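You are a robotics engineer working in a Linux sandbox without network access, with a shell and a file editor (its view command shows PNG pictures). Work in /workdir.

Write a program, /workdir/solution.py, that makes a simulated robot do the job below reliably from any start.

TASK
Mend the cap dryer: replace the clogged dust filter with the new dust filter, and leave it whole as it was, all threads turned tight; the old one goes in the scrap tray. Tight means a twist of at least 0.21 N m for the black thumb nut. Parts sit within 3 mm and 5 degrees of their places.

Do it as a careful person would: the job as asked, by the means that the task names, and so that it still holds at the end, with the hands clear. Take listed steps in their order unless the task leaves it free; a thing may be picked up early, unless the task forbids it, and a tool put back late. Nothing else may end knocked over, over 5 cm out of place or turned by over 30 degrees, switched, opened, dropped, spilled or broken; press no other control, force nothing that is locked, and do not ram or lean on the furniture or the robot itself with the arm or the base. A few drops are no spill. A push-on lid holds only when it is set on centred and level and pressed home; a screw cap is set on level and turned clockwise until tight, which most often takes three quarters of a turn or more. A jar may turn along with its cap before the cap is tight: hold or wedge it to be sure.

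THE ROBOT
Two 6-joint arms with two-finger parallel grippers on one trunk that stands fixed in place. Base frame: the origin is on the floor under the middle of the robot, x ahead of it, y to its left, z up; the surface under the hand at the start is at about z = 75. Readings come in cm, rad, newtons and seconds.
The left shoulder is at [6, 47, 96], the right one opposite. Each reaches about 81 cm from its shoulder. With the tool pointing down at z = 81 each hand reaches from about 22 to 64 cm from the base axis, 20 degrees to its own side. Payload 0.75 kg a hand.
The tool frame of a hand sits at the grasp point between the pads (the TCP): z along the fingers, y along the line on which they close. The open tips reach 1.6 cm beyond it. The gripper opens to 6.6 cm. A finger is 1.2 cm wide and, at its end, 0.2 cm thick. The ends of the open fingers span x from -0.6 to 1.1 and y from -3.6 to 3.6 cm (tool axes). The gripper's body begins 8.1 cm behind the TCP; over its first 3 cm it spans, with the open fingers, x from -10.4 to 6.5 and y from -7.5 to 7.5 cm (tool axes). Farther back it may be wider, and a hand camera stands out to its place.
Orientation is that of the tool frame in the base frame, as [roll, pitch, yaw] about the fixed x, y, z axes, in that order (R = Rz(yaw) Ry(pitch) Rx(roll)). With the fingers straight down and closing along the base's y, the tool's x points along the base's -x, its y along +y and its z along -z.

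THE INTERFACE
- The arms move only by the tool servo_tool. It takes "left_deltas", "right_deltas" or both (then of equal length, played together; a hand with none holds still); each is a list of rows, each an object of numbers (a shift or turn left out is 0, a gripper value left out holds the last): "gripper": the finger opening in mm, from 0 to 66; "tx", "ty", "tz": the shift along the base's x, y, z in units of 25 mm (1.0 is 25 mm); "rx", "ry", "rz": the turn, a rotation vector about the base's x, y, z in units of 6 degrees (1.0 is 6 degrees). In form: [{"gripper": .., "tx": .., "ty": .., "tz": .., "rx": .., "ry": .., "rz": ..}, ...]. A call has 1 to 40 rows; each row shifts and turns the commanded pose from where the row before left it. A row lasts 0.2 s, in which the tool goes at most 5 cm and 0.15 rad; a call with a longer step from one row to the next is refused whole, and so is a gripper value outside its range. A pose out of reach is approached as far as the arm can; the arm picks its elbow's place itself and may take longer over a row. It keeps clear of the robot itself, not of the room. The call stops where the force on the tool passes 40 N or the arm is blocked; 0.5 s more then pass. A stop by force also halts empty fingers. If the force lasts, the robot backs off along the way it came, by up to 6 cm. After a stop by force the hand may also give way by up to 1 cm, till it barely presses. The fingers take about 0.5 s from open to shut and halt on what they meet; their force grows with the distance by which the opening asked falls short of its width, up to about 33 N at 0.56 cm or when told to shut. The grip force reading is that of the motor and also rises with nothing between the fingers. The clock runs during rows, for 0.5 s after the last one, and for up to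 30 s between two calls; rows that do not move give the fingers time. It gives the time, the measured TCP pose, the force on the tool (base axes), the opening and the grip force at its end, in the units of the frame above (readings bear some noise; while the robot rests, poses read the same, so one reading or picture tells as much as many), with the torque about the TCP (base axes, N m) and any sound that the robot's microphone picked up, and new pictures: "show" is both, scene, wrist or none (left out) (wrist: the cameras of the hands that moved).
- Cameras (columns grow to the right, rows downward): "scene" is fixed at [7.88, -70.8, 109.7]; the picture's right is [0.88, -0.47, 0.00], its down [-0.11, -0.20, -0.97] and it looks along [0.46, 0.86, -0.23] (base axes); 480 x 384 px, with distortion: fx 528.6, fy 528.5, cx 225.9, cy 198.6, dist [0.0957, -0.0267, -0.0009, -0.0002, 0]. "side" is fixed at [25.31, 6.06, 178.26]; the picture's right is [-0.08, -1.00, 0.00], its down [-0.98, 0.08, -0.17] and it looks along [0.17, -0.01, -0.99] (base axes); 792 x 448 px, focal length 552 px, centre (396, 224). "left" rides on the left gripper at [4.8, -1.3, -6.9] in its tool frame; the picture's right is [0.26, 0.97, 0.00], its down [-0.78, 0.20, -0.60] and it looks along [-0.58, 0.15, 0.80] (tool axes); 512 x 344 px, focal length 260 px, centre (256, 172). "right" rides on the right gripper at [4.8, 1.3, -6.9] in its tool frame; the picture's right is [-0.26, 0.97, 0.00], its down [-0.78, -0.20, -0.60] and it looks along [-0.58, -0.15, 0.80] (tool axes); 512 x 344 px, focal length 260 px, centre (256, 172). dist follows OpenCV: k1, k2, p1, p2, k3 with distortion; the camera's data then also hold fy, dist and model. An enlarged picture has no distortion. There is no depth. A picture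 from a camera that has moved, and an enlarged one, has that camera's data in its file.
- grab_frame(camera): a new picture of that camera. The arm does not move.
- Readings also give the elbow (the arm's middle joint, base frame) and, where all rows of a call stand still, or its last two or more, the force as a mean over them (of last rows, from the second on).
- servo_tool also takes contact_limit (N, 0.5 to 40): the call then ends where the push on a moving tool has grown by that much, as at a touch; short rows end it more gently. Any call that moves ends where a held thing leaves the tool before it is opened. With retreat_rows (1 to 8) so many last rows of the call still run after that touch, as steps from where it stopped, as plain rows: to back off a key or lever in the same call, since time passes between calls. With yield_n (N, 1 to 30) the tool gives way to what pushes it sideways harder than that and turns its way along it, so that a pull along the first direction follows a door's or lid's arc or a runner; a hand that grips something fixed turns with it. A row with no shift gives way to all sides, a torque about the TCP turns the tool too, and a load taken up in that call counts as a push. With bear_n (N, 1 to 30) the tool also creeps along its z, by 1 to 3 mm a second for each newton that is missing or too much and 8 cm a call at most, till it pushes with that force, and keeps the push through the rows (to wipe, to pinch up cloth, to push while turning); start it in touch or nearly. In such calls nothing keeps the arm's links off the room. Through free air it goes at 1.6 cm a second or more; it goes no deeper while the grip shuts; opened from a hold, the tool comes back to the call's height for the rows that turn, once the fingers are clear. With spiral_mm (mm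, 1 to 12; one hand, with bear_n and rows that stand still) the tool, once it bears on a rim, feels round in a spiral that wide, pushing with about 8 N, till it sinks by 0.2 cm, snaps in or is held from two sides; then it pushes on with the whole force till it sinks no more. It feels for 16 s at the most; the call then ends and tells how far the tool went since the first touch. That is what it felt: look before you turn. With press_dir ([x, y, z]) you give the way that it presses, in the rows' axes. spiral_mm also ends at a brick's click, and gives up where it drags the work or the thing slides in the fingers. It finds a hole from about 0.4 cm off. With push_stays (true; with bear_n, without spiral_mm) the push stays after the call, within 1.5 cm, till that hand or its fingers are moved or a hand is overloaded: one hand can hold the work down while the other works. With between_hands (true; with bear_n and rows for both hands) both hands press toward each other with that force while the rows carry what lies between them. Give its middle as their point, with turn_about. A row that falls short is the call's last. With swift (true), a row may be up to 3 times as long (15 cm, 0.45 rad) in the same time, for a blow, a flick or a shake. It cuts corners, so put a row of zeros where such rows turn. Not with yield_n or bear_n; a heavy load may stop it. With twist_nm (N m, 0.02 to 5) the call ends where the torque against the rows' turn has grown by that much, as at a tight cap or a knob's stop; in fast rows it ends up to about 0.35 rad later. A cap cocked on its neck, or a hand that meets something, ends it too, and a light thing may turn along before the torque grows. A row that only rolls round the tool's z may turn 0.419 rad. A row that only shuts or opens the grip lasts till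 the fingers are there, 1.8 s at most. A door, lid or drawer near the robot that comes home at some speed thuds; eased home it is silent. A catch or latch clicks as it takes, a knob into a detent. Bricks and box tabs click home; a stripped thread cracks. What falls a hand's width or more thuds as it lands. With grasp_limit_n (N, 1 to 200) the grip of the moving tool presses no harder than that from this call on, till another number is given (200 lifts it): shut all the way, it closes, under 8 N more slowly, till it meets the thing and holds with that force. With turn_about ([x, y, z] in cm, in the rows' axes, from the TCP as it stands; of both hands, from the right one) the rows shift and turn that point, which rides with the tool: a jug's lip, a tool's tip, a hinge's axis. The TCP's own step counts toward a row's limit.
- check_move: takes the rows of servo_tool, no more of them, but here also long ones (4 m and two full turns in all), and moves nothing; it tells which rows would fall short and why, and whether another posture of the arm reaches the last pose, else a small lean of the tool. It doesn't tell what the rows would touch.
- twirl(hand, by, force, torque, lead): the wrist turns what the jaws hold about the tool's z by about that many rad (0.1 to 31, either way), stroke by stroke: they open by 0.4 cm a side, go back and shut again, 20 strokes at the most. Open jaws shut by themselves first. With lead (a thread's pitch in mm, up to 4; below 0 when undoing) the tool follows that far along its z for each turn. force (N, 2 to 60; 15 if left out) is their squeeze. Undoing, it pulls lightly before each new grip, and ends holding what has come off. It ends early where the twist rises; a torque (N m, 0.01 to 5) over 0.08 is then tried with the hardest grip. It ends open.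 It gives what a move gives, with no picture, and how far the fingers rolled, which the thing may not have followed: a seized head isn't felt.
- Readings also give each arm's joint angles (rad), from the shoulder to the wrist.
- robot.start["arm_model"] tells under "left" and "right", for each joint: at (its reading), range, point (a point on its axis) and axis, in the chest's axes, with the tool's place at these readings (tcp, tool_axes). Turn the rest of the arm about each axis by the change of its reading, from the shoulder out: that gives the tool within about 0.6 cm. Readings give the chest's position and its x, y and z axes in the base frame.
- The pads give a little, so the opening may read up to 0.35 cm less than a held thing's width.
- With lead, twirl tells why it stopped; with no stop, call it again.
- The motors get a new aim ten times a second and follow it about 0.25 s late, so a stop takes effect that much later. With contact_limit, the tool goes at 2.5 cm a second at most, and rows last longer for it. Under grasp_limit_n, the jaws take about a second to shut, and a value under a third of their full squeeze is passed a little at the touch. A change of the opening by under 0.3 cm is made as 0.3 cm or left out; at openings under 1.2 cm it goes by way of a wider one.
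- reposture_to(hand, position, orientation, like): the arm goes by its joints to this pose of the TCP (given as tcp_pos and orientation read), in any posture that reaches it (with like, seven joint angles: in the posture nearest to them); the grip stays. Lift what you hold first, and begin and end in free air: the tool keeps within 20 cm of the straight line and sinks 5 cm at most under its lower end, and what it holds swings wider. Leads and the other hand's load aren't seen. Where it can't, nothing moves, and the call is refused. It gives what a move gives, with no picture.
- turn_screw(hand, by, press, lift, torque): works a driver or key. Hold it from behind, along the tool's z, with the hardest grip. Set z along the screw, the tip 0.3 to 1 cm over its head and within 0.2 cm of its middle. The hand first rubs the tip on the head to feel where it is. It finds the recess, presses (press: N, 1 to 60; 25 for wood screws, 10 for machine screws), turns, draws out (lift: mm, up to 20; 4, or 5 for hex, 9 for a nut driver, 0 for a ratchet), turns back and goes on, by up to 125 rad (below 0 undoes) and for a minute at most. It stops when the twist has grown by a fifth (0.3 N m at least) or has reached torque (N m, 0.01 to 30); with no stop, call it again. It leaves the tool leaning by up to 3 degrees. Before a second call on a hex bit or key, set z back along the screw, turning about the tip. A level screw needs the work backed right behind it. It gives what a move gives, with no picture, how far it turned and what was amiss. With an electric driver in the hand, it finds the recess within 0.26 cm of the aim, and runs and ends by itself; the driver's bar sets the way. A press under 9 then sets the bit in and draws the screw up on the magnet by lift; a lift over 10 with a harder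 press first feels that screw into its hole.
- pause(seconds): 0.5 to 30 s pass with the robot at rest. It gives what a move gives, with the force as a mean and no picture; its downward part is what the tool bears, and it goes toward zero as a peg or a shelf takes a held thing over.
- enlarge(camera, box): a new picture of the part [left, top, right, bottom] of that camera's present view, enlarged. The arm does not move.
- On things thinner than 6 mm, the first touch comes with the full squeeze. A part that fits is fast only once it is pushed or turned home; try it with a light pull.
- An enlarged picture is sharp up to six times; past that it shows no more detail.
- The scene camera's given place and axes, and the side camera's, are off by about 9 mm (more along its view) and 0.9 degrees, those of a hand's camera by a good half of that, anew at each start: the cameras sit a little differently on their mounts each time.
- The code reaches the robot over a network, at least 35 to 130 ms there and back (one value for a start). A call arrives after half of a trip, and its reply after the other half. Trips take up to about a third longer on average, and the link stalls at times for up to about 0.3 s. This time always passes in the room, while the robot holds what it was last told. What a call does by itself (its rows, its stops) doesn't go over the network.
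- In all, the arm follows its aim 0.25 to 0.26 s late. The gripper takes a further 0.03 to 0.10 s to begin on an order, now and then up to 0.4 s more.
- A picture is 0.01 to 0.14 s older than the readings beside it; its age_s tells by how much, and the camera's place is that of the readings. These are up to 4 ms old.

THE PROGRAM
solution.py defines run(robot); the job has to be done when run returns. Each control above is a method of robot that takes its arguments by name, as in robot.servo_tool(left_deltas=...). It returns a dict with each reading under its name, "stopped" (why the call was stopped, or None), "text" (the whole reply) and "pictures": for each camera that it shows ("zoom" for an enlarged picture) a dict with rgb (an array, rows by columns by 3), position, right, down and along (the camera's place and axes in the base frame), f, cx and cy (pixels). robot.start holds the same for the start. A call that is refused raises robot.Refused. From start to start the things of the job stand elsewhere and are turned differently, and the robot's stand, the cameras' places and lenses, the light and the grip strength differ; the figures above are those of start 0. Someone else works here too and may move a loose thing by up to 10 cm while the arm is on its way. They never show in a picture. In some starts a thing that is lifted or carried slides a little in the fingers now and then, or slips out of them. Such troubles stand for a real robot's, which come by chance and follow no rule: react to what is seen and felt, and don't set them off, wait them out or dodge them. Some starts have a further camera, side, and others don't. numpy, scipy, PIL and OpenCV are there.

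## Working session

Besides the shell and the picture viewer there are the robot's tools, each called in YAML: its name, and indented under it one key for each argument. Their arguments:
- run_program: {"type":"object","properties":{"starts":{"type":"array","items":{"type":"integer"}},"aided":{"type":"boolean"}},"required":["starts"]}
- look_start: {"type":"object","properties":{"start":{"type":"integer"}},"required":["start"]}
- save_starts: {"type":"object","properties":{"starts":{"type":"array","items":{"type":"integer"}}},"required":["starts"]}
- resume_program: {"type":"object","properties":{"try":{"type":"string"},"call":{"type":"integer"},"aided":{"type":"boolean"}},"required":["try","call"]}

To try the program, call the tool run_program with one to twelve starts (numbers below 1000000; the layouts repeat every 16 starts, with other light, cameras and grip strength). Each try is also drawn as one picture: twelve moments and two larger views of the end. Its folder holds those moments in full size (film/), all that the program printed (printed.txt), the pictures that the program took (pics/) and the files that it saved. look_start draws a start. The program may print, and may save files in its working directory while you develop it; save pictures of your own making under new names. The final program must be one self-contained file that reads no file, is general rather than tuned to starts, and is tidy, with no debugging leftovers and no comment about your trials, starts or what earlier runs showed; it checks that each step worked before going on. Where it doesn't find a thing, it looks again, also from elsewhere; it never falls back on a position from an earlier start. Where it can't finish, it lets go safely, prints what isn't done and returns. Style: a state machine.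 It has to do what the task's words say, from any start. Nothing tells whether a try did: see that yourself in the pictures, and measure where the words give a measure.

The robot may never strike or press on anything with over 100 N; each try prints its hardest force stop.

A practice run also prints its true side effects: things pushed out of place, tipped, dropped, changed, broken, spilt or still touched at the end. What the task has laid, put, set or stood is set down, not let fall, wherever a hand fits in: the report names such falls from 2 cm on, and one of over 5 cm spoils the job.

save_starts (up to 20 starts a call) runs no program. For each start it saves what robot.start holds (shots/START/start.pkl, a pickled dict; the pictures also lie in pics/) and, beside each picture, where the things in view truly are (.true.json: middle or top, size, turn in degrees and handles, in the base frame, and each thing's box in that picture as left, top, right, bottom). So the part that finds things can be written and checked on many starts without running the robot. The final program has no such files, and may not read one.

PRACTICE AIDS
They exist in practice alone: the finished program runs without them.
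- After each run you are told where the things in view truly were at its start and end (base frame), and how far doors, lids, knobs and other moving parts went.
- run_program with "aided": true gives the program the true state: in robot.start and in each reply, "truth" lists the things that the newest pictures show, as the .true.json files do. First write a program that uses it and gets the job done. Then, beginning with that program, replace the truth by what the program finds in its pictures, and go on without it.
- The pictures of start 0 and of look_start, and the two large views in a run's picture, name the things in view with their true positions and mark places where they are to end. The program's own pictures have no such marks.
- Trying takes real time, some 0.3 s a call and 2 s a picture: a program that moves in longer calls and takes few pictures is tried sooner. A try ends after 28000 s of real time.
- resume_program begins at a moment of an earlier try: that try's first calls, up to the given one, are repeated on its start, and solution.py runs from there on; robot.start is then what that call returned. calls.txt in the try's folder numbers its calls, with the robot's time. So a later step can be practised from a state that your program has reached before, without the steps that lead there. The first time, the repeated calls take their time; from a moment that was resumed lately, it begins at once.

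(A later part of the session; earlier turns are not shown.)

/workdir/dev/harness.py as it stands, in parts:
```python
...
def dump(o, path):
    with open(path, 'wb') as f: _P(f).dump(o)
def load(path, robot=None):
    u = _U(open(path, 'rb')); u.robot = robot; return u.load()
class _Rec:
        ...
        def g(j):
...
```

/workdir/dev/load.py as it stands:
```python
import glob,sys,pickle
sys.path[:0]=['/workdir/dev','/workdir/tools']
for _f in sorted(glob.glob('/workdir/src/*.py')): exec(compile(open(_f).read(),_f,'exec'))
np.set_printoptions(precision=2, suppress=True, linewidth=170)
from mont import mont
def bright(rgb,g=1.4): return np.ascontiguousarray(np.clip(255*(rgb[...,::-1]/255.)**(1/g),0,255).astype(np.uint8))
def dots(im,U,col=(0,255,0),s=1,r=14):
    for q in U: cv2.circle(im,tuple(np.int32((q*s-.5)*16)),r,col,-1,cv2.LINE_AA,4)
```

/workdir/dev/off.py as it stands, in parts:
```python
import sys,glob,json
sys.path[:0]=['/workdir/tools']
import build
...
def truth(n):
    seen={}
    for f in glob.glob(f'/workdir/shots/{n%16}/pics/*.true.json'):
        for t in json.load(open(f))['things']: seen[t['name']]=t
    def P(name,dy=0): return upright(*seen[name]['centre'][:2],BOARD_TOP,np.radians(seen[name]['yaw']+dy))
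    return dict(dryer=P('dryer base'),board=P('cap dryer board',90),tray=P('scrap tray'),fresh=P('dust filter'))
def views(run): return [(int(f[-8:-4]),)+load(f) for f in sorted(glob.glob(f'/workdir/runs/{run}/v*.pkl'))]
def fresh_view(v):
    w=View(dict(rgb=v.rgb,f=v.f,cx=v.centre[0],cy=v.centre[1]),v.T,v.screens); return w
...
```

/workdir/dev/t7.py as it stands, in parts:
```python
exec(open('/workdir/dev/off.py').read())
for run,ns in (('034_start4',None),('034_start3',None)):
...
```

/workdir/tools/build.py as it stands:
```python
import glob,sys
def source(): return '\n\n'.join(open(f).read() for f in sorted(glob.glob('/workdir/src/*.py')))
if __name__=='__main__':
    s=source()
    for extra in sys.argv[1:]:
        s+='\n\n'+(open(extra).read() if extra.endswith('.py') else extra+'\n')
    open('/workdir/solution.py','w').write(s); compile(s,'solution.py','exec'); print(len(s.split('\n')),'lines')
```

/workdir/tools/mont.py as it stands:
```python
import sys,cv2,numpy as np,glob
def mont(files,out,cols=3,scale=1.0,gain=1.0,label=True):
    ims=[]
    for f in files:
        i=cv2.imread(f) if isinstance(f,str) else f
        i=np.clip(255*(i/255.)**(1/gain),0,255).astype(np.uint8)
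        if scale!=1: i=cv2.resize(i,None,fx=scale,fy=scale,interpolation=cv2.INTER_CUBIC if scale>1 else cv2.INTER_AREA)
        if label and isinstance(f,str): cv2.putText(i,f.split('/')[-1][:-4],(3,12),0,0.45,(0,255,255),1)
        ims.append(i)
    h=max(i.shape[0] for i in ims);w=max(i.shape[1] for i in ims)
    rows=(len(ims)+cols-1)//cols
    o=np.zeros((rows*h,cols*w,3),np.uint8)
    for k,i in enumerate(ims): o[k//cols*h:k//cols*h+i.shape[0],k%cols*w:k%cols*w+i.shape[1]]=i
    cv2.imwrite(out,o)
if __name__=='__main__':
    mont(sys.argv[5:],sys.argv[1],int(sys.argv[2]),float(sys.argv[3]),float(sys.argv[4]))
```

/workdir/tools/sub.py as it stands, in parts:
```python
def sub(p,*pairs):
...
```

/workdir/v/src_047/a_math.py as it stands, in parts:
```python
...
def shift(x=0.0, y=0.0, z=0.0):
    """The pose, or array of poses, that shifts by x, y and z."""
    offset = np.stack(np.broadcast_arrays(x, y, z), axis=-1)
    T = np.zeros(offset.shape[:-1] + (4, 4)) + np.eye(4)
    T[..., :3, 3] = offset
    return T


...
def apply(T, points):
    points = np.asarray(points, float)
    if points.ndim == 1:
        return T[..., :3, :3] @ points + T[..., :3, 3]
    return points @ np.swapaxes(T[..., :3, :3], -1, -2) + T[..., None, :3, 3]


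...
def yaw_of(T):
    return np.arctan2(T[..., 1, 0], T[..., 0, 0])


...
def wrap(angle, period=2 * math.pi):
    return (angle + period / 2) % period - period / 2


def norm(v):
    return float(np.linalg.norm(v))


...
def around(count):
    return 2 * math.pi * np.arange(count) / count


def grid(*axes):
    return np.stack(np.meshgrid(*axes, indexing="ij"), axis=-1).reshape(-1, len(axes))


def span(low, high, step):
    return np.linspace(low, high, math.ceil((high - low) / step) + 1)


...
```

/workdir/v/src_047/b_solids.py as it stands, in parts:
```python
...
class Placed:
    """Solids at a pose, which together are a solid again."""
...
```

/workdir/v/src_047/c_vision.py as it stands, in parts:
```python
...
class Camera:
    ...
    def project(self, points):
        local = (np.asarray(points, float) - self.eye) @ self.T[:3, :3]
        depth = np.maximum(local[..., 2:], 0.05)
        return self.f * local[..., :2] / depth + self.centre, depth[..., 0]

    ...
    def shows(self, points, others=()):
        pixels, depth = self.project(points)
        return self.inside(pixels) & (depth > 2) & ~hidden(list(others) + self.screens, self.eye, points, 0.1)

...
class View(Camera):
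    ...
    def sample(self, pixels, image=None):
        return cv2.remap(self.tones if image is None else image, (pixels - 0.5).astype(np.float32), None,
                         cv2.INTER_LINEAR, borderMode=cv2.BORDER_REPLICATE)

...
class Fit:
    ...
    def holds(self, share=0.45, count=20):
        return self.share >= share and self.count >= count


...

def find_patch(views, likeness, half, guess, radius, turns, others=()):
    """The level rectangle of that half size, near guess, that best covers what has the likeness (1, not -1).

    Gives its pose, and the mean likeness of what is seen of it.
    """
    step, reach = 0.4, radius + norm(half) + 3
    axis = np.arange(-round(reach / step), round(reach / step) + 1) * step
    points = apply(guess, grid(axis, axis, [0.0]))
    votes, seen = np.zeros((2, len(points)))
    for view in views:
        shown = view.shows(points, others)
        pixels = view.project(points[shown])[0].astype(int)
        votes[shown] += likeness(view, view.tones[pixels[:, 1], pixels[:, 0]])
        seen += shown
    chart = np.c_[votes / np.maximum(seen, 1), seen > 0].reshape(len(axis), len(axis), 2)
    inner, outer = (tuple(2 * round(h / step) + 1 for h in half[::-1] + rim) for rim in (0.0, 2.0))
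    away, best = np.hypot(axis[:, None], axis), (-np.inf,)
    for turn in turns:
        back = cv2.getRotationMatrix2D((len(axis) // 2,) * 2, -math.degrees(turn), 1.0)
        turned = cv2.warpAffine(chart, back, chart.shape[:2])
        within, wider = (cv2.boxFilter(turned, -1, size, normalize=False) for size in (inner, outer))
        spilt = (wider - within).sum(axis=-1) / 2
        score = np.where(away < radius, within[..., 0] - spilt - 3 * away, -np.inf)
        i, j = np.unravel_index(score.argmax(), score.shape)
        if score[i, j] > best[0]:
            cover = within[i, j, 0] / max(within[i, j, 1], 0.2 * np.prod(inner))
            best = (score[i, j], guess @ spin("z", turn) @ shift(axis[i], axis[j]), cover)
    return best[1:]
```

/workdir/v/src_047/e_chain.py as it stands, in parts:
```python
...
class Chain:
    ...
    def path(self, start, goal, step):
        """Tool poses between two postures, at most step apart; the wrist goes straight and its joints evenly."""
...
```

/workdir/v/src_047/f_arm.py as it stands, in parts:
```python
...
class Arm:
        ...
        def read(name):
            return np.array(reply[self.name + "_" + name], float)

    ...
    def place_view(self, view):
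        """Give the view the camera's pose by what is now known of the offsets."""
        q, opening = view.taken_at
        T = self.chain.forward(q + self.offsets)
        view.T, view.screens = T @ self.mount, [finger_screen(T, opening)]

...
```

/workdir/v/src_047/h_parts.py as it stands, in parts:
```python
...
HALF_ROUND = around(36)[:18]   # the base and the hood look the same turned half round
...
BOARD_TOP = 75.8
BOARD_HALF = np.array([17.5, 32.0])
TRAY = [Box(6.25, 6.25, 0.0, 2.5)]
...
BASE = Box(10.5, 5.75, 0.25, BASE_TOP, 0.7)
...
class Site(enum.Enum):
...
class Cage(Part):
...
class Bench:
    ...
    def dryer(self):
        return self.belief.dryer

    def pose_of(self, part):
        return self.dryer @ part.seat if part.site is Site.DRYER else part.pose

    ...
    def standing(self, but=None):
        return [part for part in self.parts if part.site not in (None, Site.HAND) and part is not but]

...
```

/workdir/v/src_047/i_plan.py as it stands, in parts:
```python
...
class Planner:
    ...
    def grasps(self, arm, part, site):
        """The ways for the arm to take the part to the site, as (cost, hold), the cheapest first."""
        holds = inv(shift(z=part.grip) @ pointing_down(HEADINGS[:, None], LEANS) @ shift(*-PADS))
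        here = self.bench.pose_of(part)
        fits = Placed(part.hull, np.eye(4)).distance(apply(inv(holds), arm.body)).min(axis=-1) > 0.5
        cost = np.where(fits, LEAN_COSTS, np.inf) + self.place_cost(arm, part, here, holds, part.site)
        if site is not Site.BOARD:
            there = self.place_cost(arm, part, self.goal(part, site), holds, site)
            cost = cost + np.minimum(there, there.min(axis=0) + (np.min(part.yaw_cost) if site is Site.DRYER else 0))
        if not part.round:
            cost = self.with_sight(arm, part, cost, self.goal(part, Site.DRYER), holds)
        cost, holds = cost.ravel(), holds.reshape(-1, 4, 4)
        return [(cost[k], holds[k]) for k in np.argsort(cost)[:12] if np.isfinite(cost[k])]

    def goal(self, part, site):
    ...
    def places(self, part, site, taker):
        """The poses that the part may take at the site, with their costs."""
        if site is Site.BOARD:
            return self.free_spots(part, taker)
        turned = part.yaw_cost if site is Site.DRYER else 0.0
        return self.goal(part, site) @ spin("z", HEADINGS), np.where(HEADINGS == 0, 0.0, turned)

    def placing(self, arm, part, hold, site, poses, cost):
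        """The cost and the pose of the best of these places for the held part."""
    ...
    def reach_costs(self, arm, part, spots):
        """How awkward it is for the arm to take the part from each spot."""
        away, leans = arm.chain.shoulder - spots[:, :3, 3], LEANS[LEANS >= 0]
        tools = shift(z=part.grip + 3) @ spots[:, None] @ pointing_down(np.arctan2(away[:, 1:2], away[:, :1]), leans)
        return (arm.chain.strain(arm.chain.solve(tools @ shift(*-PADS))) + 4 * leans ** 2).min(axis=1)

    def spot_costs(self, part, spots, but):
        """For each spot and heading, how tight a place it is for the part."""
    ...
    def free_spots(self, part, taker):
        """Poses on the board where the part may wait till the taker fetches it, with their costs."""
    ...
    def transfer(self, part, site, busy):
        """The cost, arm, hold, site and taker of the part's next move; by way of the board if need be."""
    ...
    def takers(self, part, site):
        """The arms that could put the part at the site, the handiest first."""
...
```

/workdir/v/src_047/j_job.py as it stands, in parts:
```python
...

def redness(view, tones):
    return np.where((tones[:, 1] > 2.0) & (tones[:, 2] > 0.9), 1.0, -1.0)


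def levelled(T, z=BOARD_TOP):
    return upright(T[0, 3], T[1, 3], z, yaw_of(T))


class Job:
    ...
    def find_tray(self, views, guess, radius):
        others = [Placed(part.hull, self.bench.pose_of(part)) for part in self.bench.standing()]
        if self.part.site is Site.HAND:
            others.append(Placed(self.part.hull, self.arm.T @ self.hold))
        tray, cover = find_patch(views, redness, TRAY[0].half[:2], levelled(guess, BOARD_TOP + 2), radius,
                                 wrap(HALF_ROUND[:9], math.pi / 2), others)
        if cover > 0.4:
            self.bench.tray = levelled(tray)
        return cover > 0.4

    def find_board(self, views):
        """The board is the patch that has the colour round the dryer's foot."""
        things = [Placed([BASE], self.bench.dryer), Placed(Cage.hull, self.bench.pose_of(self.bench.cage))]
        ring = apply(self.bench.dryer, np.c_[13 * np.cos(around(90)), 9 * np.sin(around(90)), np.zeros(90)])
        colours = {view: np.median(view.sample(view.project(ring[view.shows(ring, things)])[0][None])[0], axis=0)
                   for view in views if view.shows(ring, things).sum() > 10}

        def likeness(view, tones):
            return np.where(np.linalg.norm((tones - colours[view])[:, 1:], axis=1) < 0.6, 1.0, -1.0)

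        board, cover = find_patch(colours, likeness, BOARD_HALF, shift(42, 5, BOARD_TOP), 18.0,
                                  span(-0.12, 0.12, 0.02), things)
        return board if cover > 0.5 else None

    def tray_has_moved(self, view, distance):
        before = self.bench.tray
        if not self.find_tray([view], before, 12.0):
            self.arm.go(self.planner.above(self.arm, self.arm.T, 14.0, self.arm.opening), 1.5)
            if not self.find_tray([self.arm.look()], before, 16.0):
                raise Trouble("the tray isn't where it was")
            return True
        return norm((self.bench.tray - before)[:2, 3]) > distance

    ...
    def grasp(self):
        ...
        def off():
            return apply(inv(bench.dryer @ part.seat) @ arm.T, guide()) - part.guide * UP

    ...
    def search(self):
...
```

```bash
cd /workdir && grep -E "^[0-9]+ t=" runs/047_start161/log.txt | grep -E "APPROACH|MAKE_ROOM|RECOVER|SEARCH|PLAN" | cut -c1-150 | head -50; grep -A1 "RELEASE" runs/047_start161/log.txt | grep find_loose | cut -c1-150
```

```text
28 t=60 real=111 PLAN dome cage 
29 t=78 real=123 APPROACH dome cage left -> BOARD lean 10
313 t=737 real=752 PLAN air hood 
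313 t=737 real=757 APPROACH air hood left -> BOARD lean 15
356 t=813 real=820 PLAN filter guard 
356 t=813 real=822 APPROACH filter guard left -> BOARD lean 0
395 t=874 real=875 PLAN charcoal filter 
395 t=874 real=876 APPROACH charcoal filter left -> BOARD lean 0
438 t=946 real=932 PLAN clogged dust filter 
438 t=946 real=936 MAKE_ROOM clogged dust filter 
438 t=946 real=936 PLAN dome cage 
438 t=946 real=937 APPROACH dome cage left -> BOARD lean 0
472 t=1014 real=1004 PLAN clogged dust filter 
472 t=1014 real=1006 MAKE_ROOM clogged dust filter 
472 t=1014 real=1006 PLAN air hood 
473 t=1028 real=1015 APPROACH air hood right -> BOARD lean 10
513 t=1086 real=1061 PLAN clogged dust filter 
513 t=1086 real=1063 MAKE_ROOM clogged dust filter 
513 t=1086 real=1063 PLAN filter guard 
514 t=1096 real=1067 APPROACH filter guard left -> BOARD lean 5
548 t=1141 real=1099 PLAN clogged dust filter 
548 t=1141 real=1101 MAKE_ROOM clogged dust filter 
548 t=1141 real=1101 PLAN charcoal filter 
548 t=1141 real=1102 APPROACH charcoal filter left -> BOARD lean 10
580 t=1185 real=1134 PLAN clogged dust filter 
580 t=1185 real=1136 MAKE_ROOM clogged dust filter 
580 t=1185 real=1136 PLAN new dust filter 
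580 t=1185 real=1137 APPROACH new dust filter left -> BOARD lean 5
615 t=1239 real=1177 PLAN clogged dust filter 
615 t=1239 real=1179 MAKE_ROOM clogged dust filter 
615 t=1239 real=1179 PLAN first thumb nut 
615 t=1239 real=1179 APPROACH first thumb nut left -> BOARD lean 0
650 t=1287 real=1213 PLAN clogged dust filter 
650 t=1287 real=1215 MAKE_ROOM clogged dust filter 
650 t=1287 real=1215 PLAN second thumb nut 
650 t=1287 real=1216 APPROACH second thumb nut left -> BOARD lean 5
654 t=1300 real=1222 PLAN second thumb nut 
654 t=1300 real=1223 APPROACH second thumb nut left -> BOARD lean 0
689 t=1342 real=1254 PLAN clogged dust filter 
689 t=1342 real=1256 MAKE_ROOM clogged dust filter 
689 t=1342 real=1256 RECOVER clogged dust filter !!!!!! no arm can move the clogged dust filter
691 t=1348 real=1258 SEARCH clogged dust filter 
697 t=1360 real=1271 PLAN clogged dust filter 
697 t=1360 real=1272 MAKE_ROOM clogged dust filter 
697 t=1360 real=1272 RECOVER clogged dust filter !!!!!! no arm can move the clogged dust filter
699 t=1366 real=1274 SEARCH clogged dust filter 
705 t=1380 real=1290 PLAN clogged dust filter 
705 t=1380 real=1291 MAKE_ROOM clogged dust filter 
705 t=1380 real=1291 RECOVER clogged dust filter !!!!!! no arm can move the clogged dust filter
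707 t=1386 real=1293 SEARCH clogged dust filter 
    68 find_loose 0.82/292 [-0.1   0.06  0.09] [ 0.1  0.5 -0. ] at [30.06  5.33 75.89] tilt 0.5 0.9s
    195 find_loose 0.96/69 [ 0.01  0.03 -0.08] [-0.2 -0.5 -0. ] at [34.62 17.17 75.72] tilt 0.6 0.4s
    313 find_loose 0.96/67 [ 0.02  0.01 -0.14] [-0.2 -1.  -0. ] at [27.31 18.48 75.66] tilt 1.0 0.3s
    353 find_loose 0.83/166 [-0.03 -0.02 -0.02] [-0.7 -0.1  0.2] at [28.92 -8.68 75.78] tilt 0.7 0.7s
    391 find_loose 0.83/182 [-0.04 -0.    0.08] [0.3 0.3 0. ] at [40.83 27.77 75.88] tilt 0.4 0.7s
    434 find_loose 0.81/183 [-0.14  0.02  0.12] [ 0.6  0.7 -0. ] at [54.19 27.75 75.92] tilt 0.9 0.7s
    468 find_loose 0.78/264 [-0.22  0.15  0.  ] [ 0.1  0.4 -0. ] at [30.41  6.78 75.8 ] tilt 0.4 0.9s
    510 find_loose 0.95/185 [ 0.06 -0.01  0.1 ] [ 0.1 -0.3 -0. ] at [40.93 -6.83 75.9 ] tilt 0.3 0.8s
    544 find_loose 0.83/174 [-0.09  0.03  0.13] [0.7 0.4 0. ] at [40.62 27.64 75.93] tilt 0.8 0.6s
    576 find_loose 0.91/181 [-0.04  0.01  0.21] [ 0.7 -0.1  0. ] at [54.63 27.61 76.01] tilt 0.7 0.5s
    611 find_loose 0.96/194 [-0.08 -0.03  0.22] [ 0.1  0.4 -0. ] at [29.99 26.13 76.02] tilt 0.4 0.8s
    646 find_loose 0.96/71 [-0.02  0.01  0.16] [-0.5 -0.2 -0. ] at [34.87 18.58 75.96] tilt 0.5 0.3s
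    685 find_loose 0.93/67 [-0.05  0.01  0.15] [-0.3  0.4  0. ] at [27.25 18.6  75.95] tilt 0.5 0.3s
```

```bash
cd /workdir && rm -f v/m.png && python3 tools/mont.py v/m.png 3 0.6 1.0 runs/047_start163/o00{12,15,25,30,34,37,41,44,48}.jpg && cat > /tmp/g1.py <<'EOF'
exec(open('/workdir/dev/off.py').read())
vs=views('047_start163'); j=vs[-1][2]
V=[]
for n,v,jj in vs:
    a=j.arms[jj.arms.index(jj.arm)]; a.place_view(v); V.append(v)
for k in (4,6,8,len(V)):
    views_=V[:k]
    things = [Placed([BASE], j.bench.dryer), Placed(Cage.hull, j.bench.pose_of(j.bench.cage))]
    ring = apply(j.bench.dryer, np.c_[13 * np.cos(around(90)), 9 * np.sin(around(90)), np.zeros(90)])
    colours = {view: np.median(view.sample(view.project(ring[view.shows(ring, things)])[0][None])[0], axis=0) for view in views_ if view.shows(ring, things).sum() > 10}
    def likeness(view, tones): return np.where(np.linalg.norm((tones - colours[view])[:, 1:], axis=1) < 0.6, 1.0, -1.0)
    b,c=find_patch(colours, likeness, BOARD_HALF, shift(42, 5, BOARD_TOP), 18.0, span(-0.12, 0.12, 0.02), things)
    print(k,b[:3,3],c,[colours[v] for v in colours][:5])
    t,c=find_patch(views_, redness, TRAY[0].half[:2], levelled(b, BOARD_TOP + 2), 34, wrap(HALF_ROUND[:9], math.pi / 2), things)
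    print('tray',t[:3,3],c)
EOF
python3 /tmp/g1.py
```

```text
4 [43.2 -3.  75.8] 0.32324699110413413 [array([ 7.79,  1.21, -0.26], dtype=float32), array([ 8.22,  1.65, -0.24], dtype=float32), array([ 7.63,  1.49, -0.25], dtype=float32), array([ 8.17,  1.42, -0.22], dtype=float32)]
tray [ 53.2 -27.8  77.8] 0.9393939393939394
6 [43.2 -3.  75.8] 0.2875789966450807 [array([ 7.79,  1.21, -0.26], dtype=float32), array([ 8.22,  1.65, -0.24], dtype=float32), array([ 7.63,  1.49, -0.25], dtype=float32), array([ 8.17,  1.42, -0.22], dtype=float32), array([ 8.68,  1.46, -0.23], dtype=float32)]
tray [ 53.2 -27.8  77.8] 0.9393939393939394
8 [43.2 -3.  75.8] 0.3718798389594305 [array([ 7.79,  1.21, -0.26], dtype=float32), array([ 8.22,  1.65, -0.24], dtype=float32), array([ 7.63,  1.49, -0.25], dtype=float32), array([ 8.17,  1.42, -0.22], dtype=float32), array([ 8.68,  1.46, -0.23], dtype=float32)]
tray [ 53.2 -27.8  77.8] 0.9161310070400981
24 [43.2 -3.  75.8] 0.3562144231815708 [array([ 7.79,  1.21, -0.26], dtype=float32), array([ 8.22,  1.65, -0.24], dtype=float32), array([ 7.63,  1.49, -0.25], dtype=float32), array([ 8.17,  1.42, -0.22], dtype=float32), array([ 8.68,  1.46, -0.23], dtype=float32)]
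tray [ 53.2 -27.8  77.8] 0.9205780751235298
```

View /workdir/v/m.png

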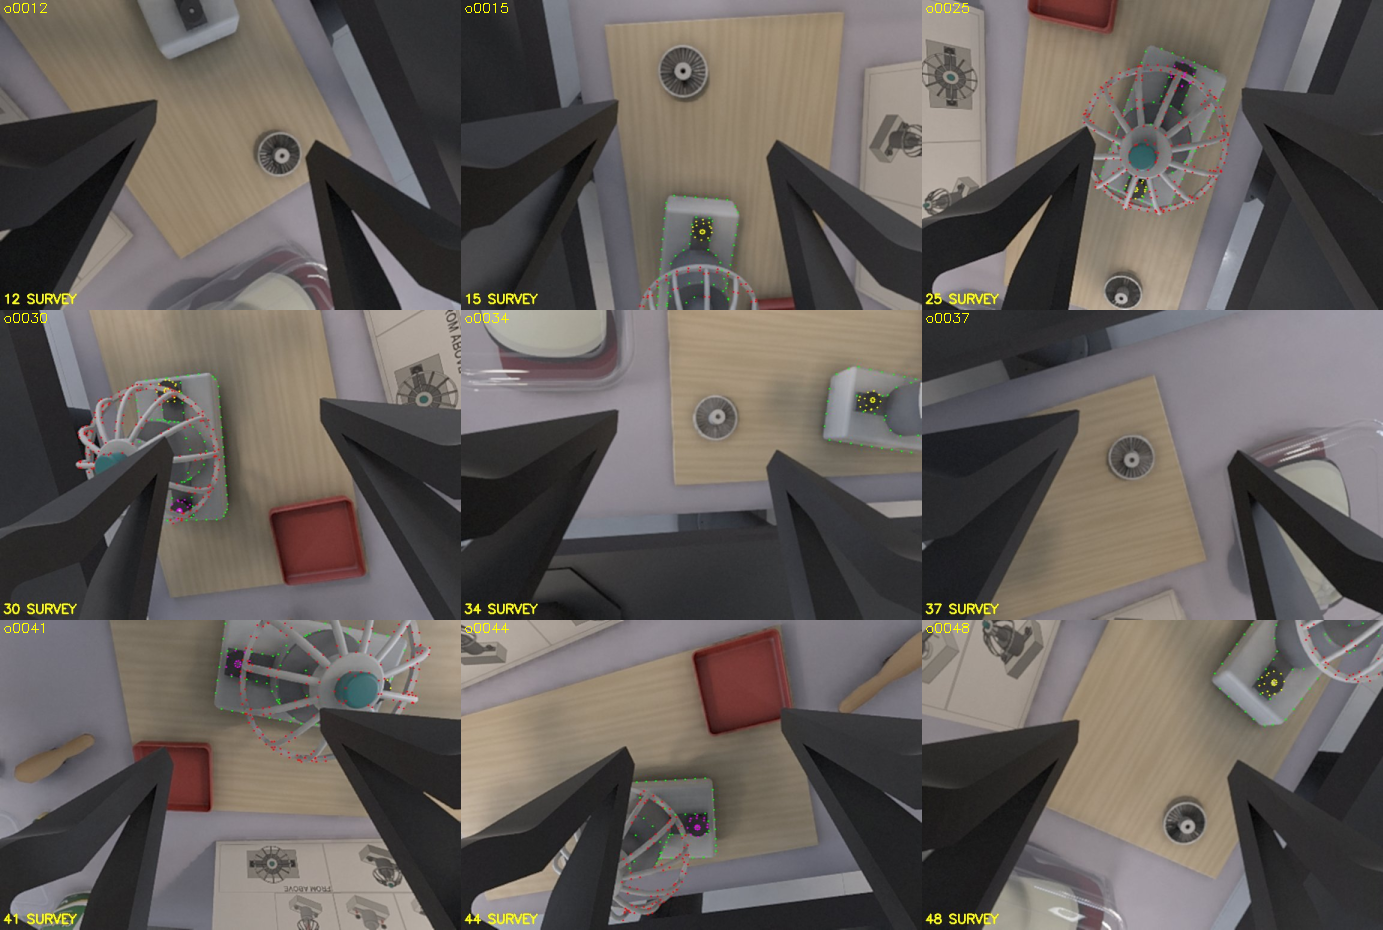

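```bash
cd /workdir && cat > /tmp/g2.py <<'EOF'
exec(open('/workdir/dev/off.py').read())
import re
def first_views(run):
    end=[int(l.split()[0]) for l in open(run+'/log.txt') if re.match(r'\d+ t=',l)]
    if len(end)<2 or end[0]!=0: return []
    return [f for f in sorted(glob.glob(run+'/v*.pkl')) if int(f[-8:-4])<=end[1]][:4], run+'/s%04d.pkl'%end[1]
out={}
for run in sorted(glob.glob('/workdir/runs/04[01367]_*')):
    fs,s=first_views(run); j=load(s); n=int(re.search(r'start(\d+)',run)[1]); tr=truth(n)
    V=[]
    for f in fs:
        v,jj=load(f); v=fresh_view(v); v.taken_at=jj.arm.q,jj.arm.opening; j.arms[jj.arms.index(jj.arm)].place_view(v); V.append(v)
    out[run[14:]]=(V,j.bench.dryer,tr)
    things = [Placed([BASE], j.bench.dryer), Placed(Cage.hull, j.bench.dryer@shift(z=13.4)),Placed(TRAY,tr['tray'])]
    ring = apply(j.bench.dryer, np.c_[13 * np.cos(around(90)), 9 * np.sin(around(90)), np.zeros(90)])
    inn=apply(tr['board'],grid(span(-15,15,1),span(-30,30,1),[0.]))
    o=grid(span(-21,21,.5),span(-35.5,35.5,.5),[0.]); o=apply(tr['board'],o[(np.abs(o[:,:2])-BOARD_HALF).max(axis=1)>1.5])
    v=V[2]
    def T(p):
        p=p[v.shows(p,things)]; return v.sample(v.project(p)[0][None])[0]
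    print(run[14:],'ring',np.median(T(ring),axis=0)[1:],'in',np.percentile(T(inn)[:,1],[10,50,90]),np.percentile(T(inn)[:,2],[10,50,90]),'out',np.percentile(T(o)[:,1],[10,50,90]),np.percentile(T(o)[:,2],[10,50,90]))
dump(out,'/tmp/surveys.pkl')
EOF
python3 /tmp/g2.py
```

```text
040_start104 ring [ 1.61 -0.38] in [1.6  1.81 2.05] [-0.36 -0.31 -0.26] out [-0.79 -0.05  0.52] [-0.03  0.31  0.37]
040_start108 ring [ 1.81 -0.29] in [1.54 1.84 2.16] [-0.33 -0.28 -0.2 ] out [-0.16  0.11  0.94] [-0.13  0.31  0.35]
040_start110 ring [ 1.25 -0.34] in [1.25 1.48 1.72] [-0.37 -0.34 -0.28] out [-0.5  -0.26  0.38] [-0.12  0.03  0.31]
040_start98 ring [ 1.51 -0.23] in [1.19 1.48 1.61] [-0.26 -0.2  -0.11] out [-0.49 -0.44 -0.38] [0.33 0.39 0.41]
041_start112 ring [ 1.95 -0.25] in [1.82 2.02 2.25] [-0.31 -0.26 -0.2 ] out [-0.18  0.12  0.31] [0.04 0.33 0.36]
041_start115 ring [ 1.59 -0.26] in [1.6  1.77 1.94] [-0.28 -0.25 -0.19] out [-0.38 -0.18 -0.1 ] [0.35 0.37 0.39]
041_start116 ring [ 1.47 -0.19] in [1.12 1.53 1.71] [-0.23 -0.17 -0.08] out [-0.54 -0.4   0.5 ] [0.04 0.41 0.46]
041_start117 ring [ 1.74 -0.12] in [1.5  1.75 1.91] [-0.15 -0.11 -0.02] out [-0.23 -0.03  0.03] [0.18 0.21 0.51]
043_start119 ring [ 1.92 -0.31] in [1.8  2.07 2.25] [-0.31 -0.27 -0.19] out [-0.16 -0.05  0.14] [0.33 0.35 0.37]
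043_start121 ring [ 1.34 -0.38] in [1.06 1.38 1.51] [-0.38 -0.32 -0.24] out [-0.75 -0.73 -0.69] [0.27 0.3  0.32]
043_start127 ring [ 1.74 -0.19] in [1.51 1.85 2.07] [-0.27 -0.22 -0.12] out [-0.75 -0.53 -0.19] [0.36 0.43 0.53]
043_start129 ring [ 1.7  -0.35] in [1.55 1.71 1.91] [-0.4  -0.34 -0.27] out [-0.54 -0.26 -0.18] [0.07 0.29 0.34]
043_start134 ring [ 1.05 -0.41] in [0.93 1.06 1.36] [-0.44 -0.38 -0.3 ] out [-0.91 -0.77 -0.56] [0.19 0.24 0.27]
043_start139 ring [ 1.56 -0.22] in [1.43 1.59 1.81] [-0.26 -0.21 -0.14] out [-0.51 -0.44 -0.34] [0.42 0.44 0.46]
046_start144 ring [ 1.49 -0.34] in [1.29 1.5  1.73] [-0.38 -0.32 -0.25] out [-0.72 -0.46 -0.29] [-0.01  0.29  0.33]
046_start146 ring [ 1.65 -0.25] in [1.44 1.63 1.88] [-0.31 -0.23 -0.15] out [-0.55 -0.31 -0.1 ] [0.31 0.36 0.41]
046_start150 ring [ 1.57 -0.19] in [1.49 1.66 1.98] [-0.22 -0.18 -0.13] out [-0.46 -0.21  0.13] [0.4  0.42 0.44]
046_start154 ring [ 1.58 -0.37] in [1.41 1.65 1.85] [-0.38 -0.33 -0.28] out [-0.73 -0.33 -0.11] [0.01 0.26 0.3 ]
046_start155 ring [ 1.46 -0.21] in [1.28 1.47 1.68] [-0.24 -0.21 -0.15] out [-0.63 -0.56 -0.42] [0.41 0.44 0.46]
046_start157 ring [ 1.93 -0.32] in [1.69 1.93 2.11] [-0.37 -0.29 -0.2 ] out [-0.31  0.17  1.01] [-0.06  0.28  0.36]
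047_start161 ring [ 1.41 -0.33] in [1.29 1.43 1.63] [-0.36 -0.31 -0.25] out [-0.79 -0.54 -0.46] [0.12 0.33 0.37]
047_start162 ring [ 1.54 -0.23] in [1.38 1.55 1.77] [-0.27 -0.21 -0.13] out [-0.57 -0.42 -0.26] [0.35 0.39 0.43]
047_start163 ring [ 1.48 -0.25] in [1.31 1.62 2.04] [-0.23 -0.17 -0.1 ] out [-0.63 -0.29  0.04] [0.4  0.42 0.44]
047_start164 ring [ 1.56 -0.29] in [1.46 1.64 1.88] [-0.34 -0.28 -0.2 ] out [-0.28  0.32  0.71] [-0.09  0.11  0.35]
047_start166 ring [ 0.95 -0.28] in [0.79 0.95 1.23] [-0.31 -0.24 -0.15] out [-1.03 -0.96 -0.8 ] [0.35 0.4  0.44]
047_start168 ring [ 1.73 -0.4 ] in [1.71 1.88 2.08] [-0.41 -0.36 -0.31] out [-0.54 -0.11  0.64] [-0.04  0.24  0.29]
```

```bash
cd /workdir && cat > /tmp/g3.py <<'EOF'
exec(open('/workdir/dev/off.py').read())
out=load('/tmp/surveys.pkl')
def woodiness(tones): return np.where((tones[:,1]-2*tones[:,2]>0.5)&(tones[:,2]<0.5),1.0,-1.0)
for k,(V,D,tr) in out.items():
    things = [Placed([BASE], D), Placed(Cage.hull, D@shift(z=13.4))]
    b,c=find_patch(V, lambda v,t: woodiness(t), BOARD_HALF, shift(42, 5, BOARD_TOP), 18.0, span(-0.12, 0.12, 0.02), things)
    t,c2=find_patch(V, redness, TRAY[0].half[:2], levelled(b, BOARD_TOP + 2), 34, wrap(HALF_ROUND[:9], math.pi / 2), things)
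    print(k,(b-tr['board'])[:2,3],'%.1f'%np.degrees(wrap(yaw_of(b)-yaw_of(tr['board']),math.pi)),'%.2f'%c,'tray',(t-tr['tray'])[:2,3],'%.2f'%c2)
EOF
python3 /tmp/g3.py
```

```text
040_start104 [-0.04 -0.2 ] -0.1 0.75 tray [-0.53 -0.09] 0.89
040_start108 [0.16 0.09] 1.1 0.77 tray [0.64 0.4 ] 0.89
040_start110 [0.31 0.11] -1.1 0.70 tray [-0.16  0.18] 0.89
040_start98 [-0.3 -0.1] 1.0 0.70 tray [-0.4  0.5] 0.88
041_start112 [ 0.21 -0.04] 1.1 0.75 tray [0.59 0.27] 0.92
041_start115 [ 0.26 -0.17] 0.1 0.73 tray [-0.05 -0.38] 0.95
041_start116 [0.2 0. ] 0.0 0.67 tray [0.4 0.1] 0.90
041_start117 [-0.2  0.2] 0.0 0.70 tray [ 0.3 -0.1] 0.89
043_start119 [ 0.52 -0.16] 1.1 0.75 tray [0.49 0.54] 0.91
043_start121 [-0.    0.03] 0.3 0.70 tray [0.17 0.25] 0.88
043_start127 [-0.15  0.18] -0.1 0.73 tray [-0.64  0.29] 0.91
043_start129 [0.7 0.1] 0.0 0.73 tray [0.5 0.1] 0.90
043_start134 [0.2  0.32] -1.3 0.74 tray [0.12 0.22] 0.89
043_start139 [0.07 0.2 ] 1.1 0.69 tray [0.33 0.48] 0.93
046_start144 [ 0.21 -0.04] 1.1 0.73 tray [0.59 0.27] 0.92
046_start146 [-0.3 -0.1] 1.0 0.73 tray [0.  0.5] 0.87
046_start150 [-0.21 -0.08] -0.1 0.75 tray [0.2  0.01] 0.90
046_start154 [0.7 0.1] 1.0 0.78 tray [0.6 0.3] 0.92
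046_start155 [0.07 0.2 ] 1.1 0.68 tray [0.33 0.48] 0.93
046_start157 [ 0.27 -0.35] 2.4 0.73 tray [ 1.06 -0.03] 0.91
047_start161 [0.3 0.5] 0.0 0.75 tray [0.5 0.1] 0.90
047_start162 [-0.3 -0.1] 1.0 0.74 tray [-0.4  0.1] 0.89
047_start163 [ 0.1 -0.6] -1.0 0.75 tray [ 0.1 -0.6] 0.95
047_start164 [0.2 0.4] 0.0 0.74 tray [0.4 0.5] 0.90
047_start166 [-0.19  0.72] -0.1 0.72 tray [-0.19  0.42] 0.88
047_start168 [-0.04  0.2 ] -0.1 0.76 tray [-0.13  0.3 ] 0.86
```

```bash
cd /workdir && cat > /tmp/h1.py <<'EOF'
exec(open('/workdir/dev/off.py').read())
for s in (29,313,438,472,513,689):
    j=load('/workdir/runs/047_start161/s%04d.pkl'%s); p,b=j.planner,j.bench; c=b.clogged
    print(s,[(q.name[:8],np.round(b.pose_of(q)[:2,3],1)) for q in b.standing() if q.site is Site.BOARD], 'tray',b.tray[:2,3])
    print(' takers dryer',[a.name for a in p.takers(c,Site.DRYER)],'tray',[a.name for a in p.takers(c,Site.TRAY)])
    if s<400: continue
    for a in j.arms:
        print('  ',a.name,'grasps tray',[round(g[0],1) for g in p.grasps(a,c,Site.TRAY)][:3],'board',[round(g[0],1) for g in p.grasps(a,c,Site.BOARD)][:3])
    poses,cost=p.free_spots(c,j.arms[1]); cost=cost.reshape(-1,24)[:,0]; poses=poses[::24]
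    for k in np.argsort(cost)[:6]: print('    ',poses[k][:2,3],round(cost[k],1),'left reach',p.reach_costs(j.arms[0],c,poses[k:k+1]))
    print('  ',p.transfer(c,Site.TRAY,j.arm)[0])
j=load('/workdir/runs/047_start161/s0029.pkl'); p,b=j.planner,j.bench; c=b.clogged
x,y=grid(span(-15,15,1.5),span(-30,30,1.5)).T
spots=shift(*apply(b.board,np.c_[x,y,0*x]).T[:2],BOARD_TOP)
L,R=(p.reach_costs(a,c,spots) for a in j.arms); S=p.spot_costs(c,spots,b.cage).min(axis=1)
M=(L+R+S).reshape(21,41)
for i in range(20,-1,-1): print('%4.1f'%spots[i*41,0,3],''.join('.' if not np.isfinite(S.reshape(21,41)[i,k]) else ' ' if not np.isfinite(M[i,k]) else str(min(9,int(M[i,k]))) for k in range(40,-1,-1)))
print(spots[40,1,3],spots[0,1,3])
EOF
python3 /tmp/h1.py
```

```text
29 [('new dust', array([32.1, 27.2]))] tray [ 50.8 -24.2]
 takers dryer ['left'] tray ['right']
313 [('dome cag', array([30.1,  5.3])), ('first th', array([34.6, 17.2])), ('second t', array([27.3, 18.5])), ('new dust', array([32.1, 27.2]))] tray [ 50.8 -24.2]
 takers dryer ['left'] tray ['right']
438 [('dome cag', array([30.2,  5.5])), ('first th', array([34.6, 17.2])), ('second t', array([27.3, 18.5])), ('air hood', array([28.8, -8.2])), ('filter g', array([40.8, 27.8])), ('charcoal', array([54.2, 27.7])), ('new dust', array([32.1, 27.2]))] tray [ 50.8 -24.2]
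 takers dryer ['left'] tray ['right']
   left grasps tray [] board [np.float64(0.0), np.float64(0.0), np.float64(0.0)]
   right grasps tray [] board []
     [ 34.8 -18.9] 0.3 left reach [inf]
     [ 33.3 -18.9] 0.3 left reach [inf]
     [ 36.3 -20.4] 0.3 left reach [inf]
     [ 34.8 -20.4] 0.4 left reach [inf]
     [ 33.3 -20.4] 0.4 left reach [inf]
     [ 36.3 -21.9] 0.4 left reach [inf]
   inf
472 [('dome cag', array([30.4,  6.9])), ('first th', array([34.6, 17.2])), ('second t', array([27.3, 18.5])), ('air hood', array([28.8, -8.3])), ('filter g', array([40.8, 27.8])), ('charcoal', array([54.2, 27.7])), ('new dust', array([32.1, 27.2]))] tray [ 50.8 -24.2]
 takers dryer ['left'] tray ['right']
   left grasps tray [] board [np.float64(0.0), np.float64(0.0), np.float64(0.0)]
   right grasps tray [] board []
     [ 36.3 -20.4] 0.3 left reach [inf]
     [ 33.3 -18.9] 0.3 left reach [inf]
     [ 34.8 -20.4] 0.4 left reach [inf]
     [ 34.8 -18.9] 0.4 left reach [inf]
     [ 33.3 -20.4] 0.4 left reach [inf]
     [ 36.3 -21.9] 0.4 left reach [inf]
   inf
513 [('dome cag', array([30.2,  6.9])), ('first th', array([34.6, 17.2])), ('second t', array([27.3, 18.5])), ('air hood', array([41. , -6.8])), ('filter g', array([40.8, 27.8])), ('charcoal', array([54.2, 27.7])), ('new dust', array([32.1, 27.2]))] tray [ 50.8 -24.2]
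 takers dryer ['left'] tray ['right']
   left grasps tray [] board [np.float64(0.0), np.float64(0.0), np.float64(0.0)]
   right grasps tray [] board []
     [ 33.3 -15.9] 0.3 left reach [2.31]
     [ 36.3 -17.4] 0.3 left reach [inf]
     [ 31.8 -15.9] 0.3 left reach [2.05]
     [ 34.8 -17.4] 0.3 left reach [3.06]
     [ 30.3 -15.9] 0.3 left reach [1.88]
     [ 33.3 -17.4] 0.3 left reach [2.7]
   inf
689 [('dome cag', array([30.1,  6.8])), ('first th', array([34.9, 18.6])), ('second t', array([27.2, 18.6])), ('air hood', array([40.9, -6.8])), ('filter g', array([40.6, 27.6])), ('charcoal', array([54.6, 27.6])), ('new dust', array([30. , 26.1]))] tray [ 50.8 -24.2]
 takers dryer ['left'] tray ['right']
   left grasps tray [] board [np.float64(0.0), np.float64(0.0), np.float64(0.0)]
   right grasps tray [] board []
     [ 33.3 -15.9] 0.3 left reach [2.31]
     [ 36.3 -17.4] 0.3 left reach [inf]
     [ 31.8 -15.9] 0.3 left reach [2.05]
     [ 34.8 -17.4] 0.3 left reach [3.06]
     [ 30.3 -15.9] 0.3 left reach [1.88]
     [ 33.3 -17.4] 0.3 left reach [2.7]
   inf
55.8 .........................................
54.3 .  ...................44      ...........
52.8 . ....................433     ...........
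51.3 . ....................3333    ...........
49.8 . .....................2233   ...........
48.3 . .....................22233  ...........
46.8 . .....................22223  ...........
45.3 . .....................212223 ...........
43.8 . .....................1112224...........
42.3 .  ....................1111223...........
40.8 .  ....................11111223..........
39.3 .......................11111223         .
37.8 ......................1001111223        .
36.3 ..................11110000111222        .
34.8 ........ 332211110000000001111223       .
33.3 ........ 221111000000000001111223       .
31.8 ........32211100000000000001112223      .
30.3 ........32111100000000000001111223      .
28.8 ........32111100000000000001111222      .
27.3 .......4321111100000000000011112233     .
25.8 .........................................
30.6 -29.4
```

```bash
cd /workdir && cat > /tmp/e3.py <<'EOF'
import sys; sys.path.insert(0,'/workdir/tools')
from sub import sub
sub('src/i_plan.py',
('''        cost, holds = cost.ravel(), holds.reshape(-1, 4, 4)
        return [(cost[k], holds[k]) for k in np.argsort(cost)[:12] if np.isfinite(cost[k])]
''','''        offered = (cost <= np.sort(cost, axis=None)[11]) | (cost == cost.min(axis=0))   # with the best of each lean
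        offered &= np.isfinite(cost)
        return sorted(zip(cost[offered], holds[offered]), key=lambda grasp: grasp[0])
'''))
sub('src/c_vision.py',("likeness(view, view.tones[pixels[:, 1], pixels[:, 0]])","np.where(has_colour(*view.tones[pixels[:, 1], pixels[:, 0], 1:].T), 1.0, -1.0)"),
("def find_patch(views, likeness, half,","def find_patch(views, has_colour, half,"),
('''that best covers what has the likeness (1, not -1).

    Gives its pose, and the mean likeness of what is seen of it.''','''that best covers what has the colour.

    Gives its pose, and how well what is seen of it has the colour (-1 to 1).'''))
sub('src/j_job.py',
('''def redness(view, tones):
    return np.where((tones[:, 1] > 2.0) & (tones[:, 2] > 0.9), 1.0, -1.0)
''','''def is_red(warmth, purple):
    return (warmth > 2.0) & (purple > 0.9)


def is_wood(warmth, purple):
    return (warmth - 2 * purple > 0.5) & (purple < 0.5)
'''),
("find_patch(views, redness,","find_patch(views, is_red,"),
(('''        """The board is the patch that has''','''    def tray_has_moved'''),'''        things = [Placed([BASE], self.bench.dryer), Placed(Cage.hull, self.bench.pose_of(self.bench.cage))]
        board, cover = find_patch(views, is_wood, BOARD_HALF, shift(42, 5, BOARD_TOP), 18.0,
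                                  span(-0.12, 0.12, 0.02), things)
        return board if cover > 0.3 else None

'''))
EOF
python3 /tmp/e3.py; cat > /tmp/h2.py <<'EOF'
exec(open('/workdir/dev/off.py').read())
for s in (438,472,513,689):
    j=load('/workdir/runs/047_start161/s%04d.pkl'%s); p,b=j.planner,j.bench; c=b.clogged
    t=time.time(); r=p.transfer(c,Site.TRAY,j.arm)
    print(s,r[0],time.time()-t)
    if r[1]:
        print(r[1].name,'lean',np.degrees(np.arccos(-r[2][2,2])),r[3],r[4].name)
        cc,T=p.placing(r[1],c,r[2],r[3],*p.places(c,r[3],r[4])); print(cc,T[:3,3])
        c.site,c.pose=Site.BOARD,T; print(p.transfer(c,Site.TRAY,r[1])[0])
EOF
python3 /tmp/h2.py; ls /workdir/dev /workdir/tools
```

```text
438 1.7984891970887205 5.6915037631988525
left lean 19.999999999999993 Site.BOARD right
1.3111013254299868 [40.8 -3.9 75.8]
0.7506006608040903
472 1.7808414361989442 5.126674652099609
left lean 14.99999999999997 Site.BOARD right
1.5066857583909066 [39.3 -3.9 75.8]
0.706891360383409
513 2.800284239772216 5.698533535003662
left lean 19.999999999999993 Site.BOARD right
1.8128963681134824 [ 27.3 -11.4  75.8]
0.5388197354717172
689 2.3539131529696284 7.2330873012542725
left lean 20.00000000000001 Site.BOARD right
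1.8665252813108948 [ 27.3 -11.4  75.8]
0.5388197354717172
/workdir/dev:
__pycache__
e3.py
err0.py
exp1.py
exp2.py
exp3.py
fing0.py
geo0.py
harness.py
hdr.py
lib0.py
load.py
off.py
parfit.py
plan_test.py
rec.py
ribfit.py
slack.py
slack2.py
slack3.py
strk.py
t1.py
t2.py
t3.py
t4.py
t5.py
t6.py
t7.py
tau.py
tq.py
x_drift.py
x_nut.py

/workdir/tools:
__pycache__
build.py
joints.py
lg.sh
mont.py
plot.py
sub.py
summ.py
trace.py
```

```bash
cd /workdir && cat dev/plan_test.py; ls shots
```

```text
exec(open('/workdir/dev/load.py').read())
import json,time,types
def truth(n):
    seen={}
    for f in glob.glob(f'/workdir/shots/{n}/pics/*.true.json'):
        for t in json.load(open(f))['things']: seen[t['name']]=t
    return seen
def setup(n):
    start=pickle.load(open(f'/workdir/shots/{n}/start.pkl','rb')); robot=types.SimpleNamespace(start=start)
    arms=[Arm(robot,'left'),Arm(robot,'right')]; B=Belief(arms); bench=Bench(B); t=truth(n)
    def P(name,dy=0): return upright(*t[name]['centre'][:2],BOARD_TOP,np.radians(t[name]['yaw']+dy))
    B.dryer=P('dryer base'); bench.board=P('cap dryer board',90); bench.tray=P('scrap tray'); bench.fresh.pose=P('dust filter'); bench.fresh.site=Site.BOARD
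    return arms,bench,Planner(bench,arms)
def lean(T): return np.degrees(np.arccos(-T[2,2]))
def jump(arm,T): arm.q=arm.chain.solve(T)
def draw(bench,name):
    im=np.full((500,800,3),255,np.uint8)
    def px(p): return np.int32(np.c_[400-8*p[:,1],650-8*p[:,0]])
    for sol,T in [([Box(*BOARD_HALF,-.8,0)],bench.board),(TRAY,bench.tray),([BASE],bench.dryer)]+[(p.hull,bench.pose_of(p)) for p in bench.standing()]:
        for s in sol:
            for u in px(apply(T,s.skin())): cv2.circle(im,tuple(map(int,u)),1,(0,0,0),-1)
    cv2.putText(im,name,(10,30),0,1,(0,0,255),2); cv2.imwrite(f'/workdir/v/plan_{name}.png',im)
def test(n,verbose=True):
    arms,b,pl=setup(n); busy=None; out=[]
    for a in arms: jump(a,shift(28,42*a.side,110)@pointing_down(np.pi,0))
    steps=[(b.cage,Site.BOARD),(b.nuts[0],Site.BOARD),(b.nuts[1],Site.BOARD),(b.hood,Site.BOARD),(b.guard,Site.BOARD),(b.charcoal,Site.BOARD),(b.clogged,Site.TRAY)]+[(p,Site.DRYER) for p in (b.fresh,b.charcoal,b.guard,b.hood,*b.nuts,b.cage)]
    def strokes(part):
        arm,T=pl.strokes(part,busy); sweep=.8; T=b.pose_of(part)@T; q=arm.chain.solve(T)
        w=pl.route(arm,pl.above(arm,T,3,3.8),3.8); jump(arm,pl.above(arm,T,3,3.8))
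        print('   strokes',arm.name,'lean %.0f side %.0f sweep %.2f strain %.2f room %.2f way %d'%(lean(T),np.degrees(np.arcsin(T[2,1])),sweep,arm.chain.strain(q),pl.arm_room(arm,q),len(w)),q); return arm
    shifted=[]
    while steps:
        part,site=steps[0]
        if isinstance(part,Nut) and site is Site.BOARD and part.threaded: busy=strokes(part); part.comes_off(); part.threaded=False
        while True:
            t0=time.time()
            way=pl.transfer(part,site,busy)
            if not np.isfinite(way[0]) or (way[0]>CROWDED and b.cage.site is Site.BOARD and part is not b.cage and not b.cage.shifted):
                way=None
                w=[p for p in b.standing(part) if p.site is Site.BOARD and not p.shifted]
                if not w: raise Trouble('no way '+part.name)
                p=max(w,key=lambda p:p.bulk); p.site=Site.ASTRAY; p.shifted=True; steps.insert(0,(p,Site.BOARD)); print('  MAKE ROOM for',part.name); break
            c0,arm,hold,target,taker=way; busy=arm
            T=b.pose_of(part)@inv(hold); rise=part.clear-part.seat[2,3] if part.site is Site.DRYER else 2.5
            w0=pl.route(arm,pl.above(arm,T,part.top-part.grip+4.5,part.gape),part.gape); jump(arm,shift(z=rise)@T); s0=arm.chain.strain(arm.q); r0=pl.arm_room(arm,arm.chain.solve(T),but=part)
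            part.site=Site.HAND
            c,P=pl.placing(arm,part,hold,target,*pl.places(part,target,taker)); G=P@inv(hold); extra=''
            if target is Site.DRYER:
                pk=pl.peek(arm,part,hold,P); over=shift(z=part.clear-part.seat[2,3])@G
                extra='peek %s blur %s over %s'%((pk-over)[:3,3],np.array(pl.blur(arm,part,pk,hold)),np.array(pl.blur(arm,part,over,hold)))
            else: pk=over=shift(z=4 if target is Site.TRAY else 2.5)@G
            w1=pl.route(arm,pk,part.width,part,hold); jump(arm,over)
            print(' %-19s %-5s -> %-5s lean %2.0f strain %.1f %.1f room %.1f %.1f cost %.1f at %s ways %d %d top %.0f %.1fs %s'%(part.name,arm.name,target.name,lean(T),s0,arm.chain.strain(arm.q),r0,pl.arm_room(arm,arm.chain.solve(G)),c,P[:2,3].round(0),len(w0),len(w1),max((W@hold)[2,3] for W in w1)-BOARD_TOP,time.time()-t0,extra))
            part.site=target; part.pose=P
            if target is site: steps.pop(0); break
        if way is None: continue
        if isinstance(part,Nut) and site is Site.DRYER: busy=strokes(part); part.wound=True; part.seen_at(6.0)
        if part is b.clogged: draw(b,str(n))
if __name__=='__main__':
    for n in map(int,sys.argv[1:]):
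        print('LAYOUT',n)
        try: test(n)
        except Trouble as e: print('  !!!!',e)
0
1
10
11
12
13
14
15
2
3
4
5
6
7
8
9
```

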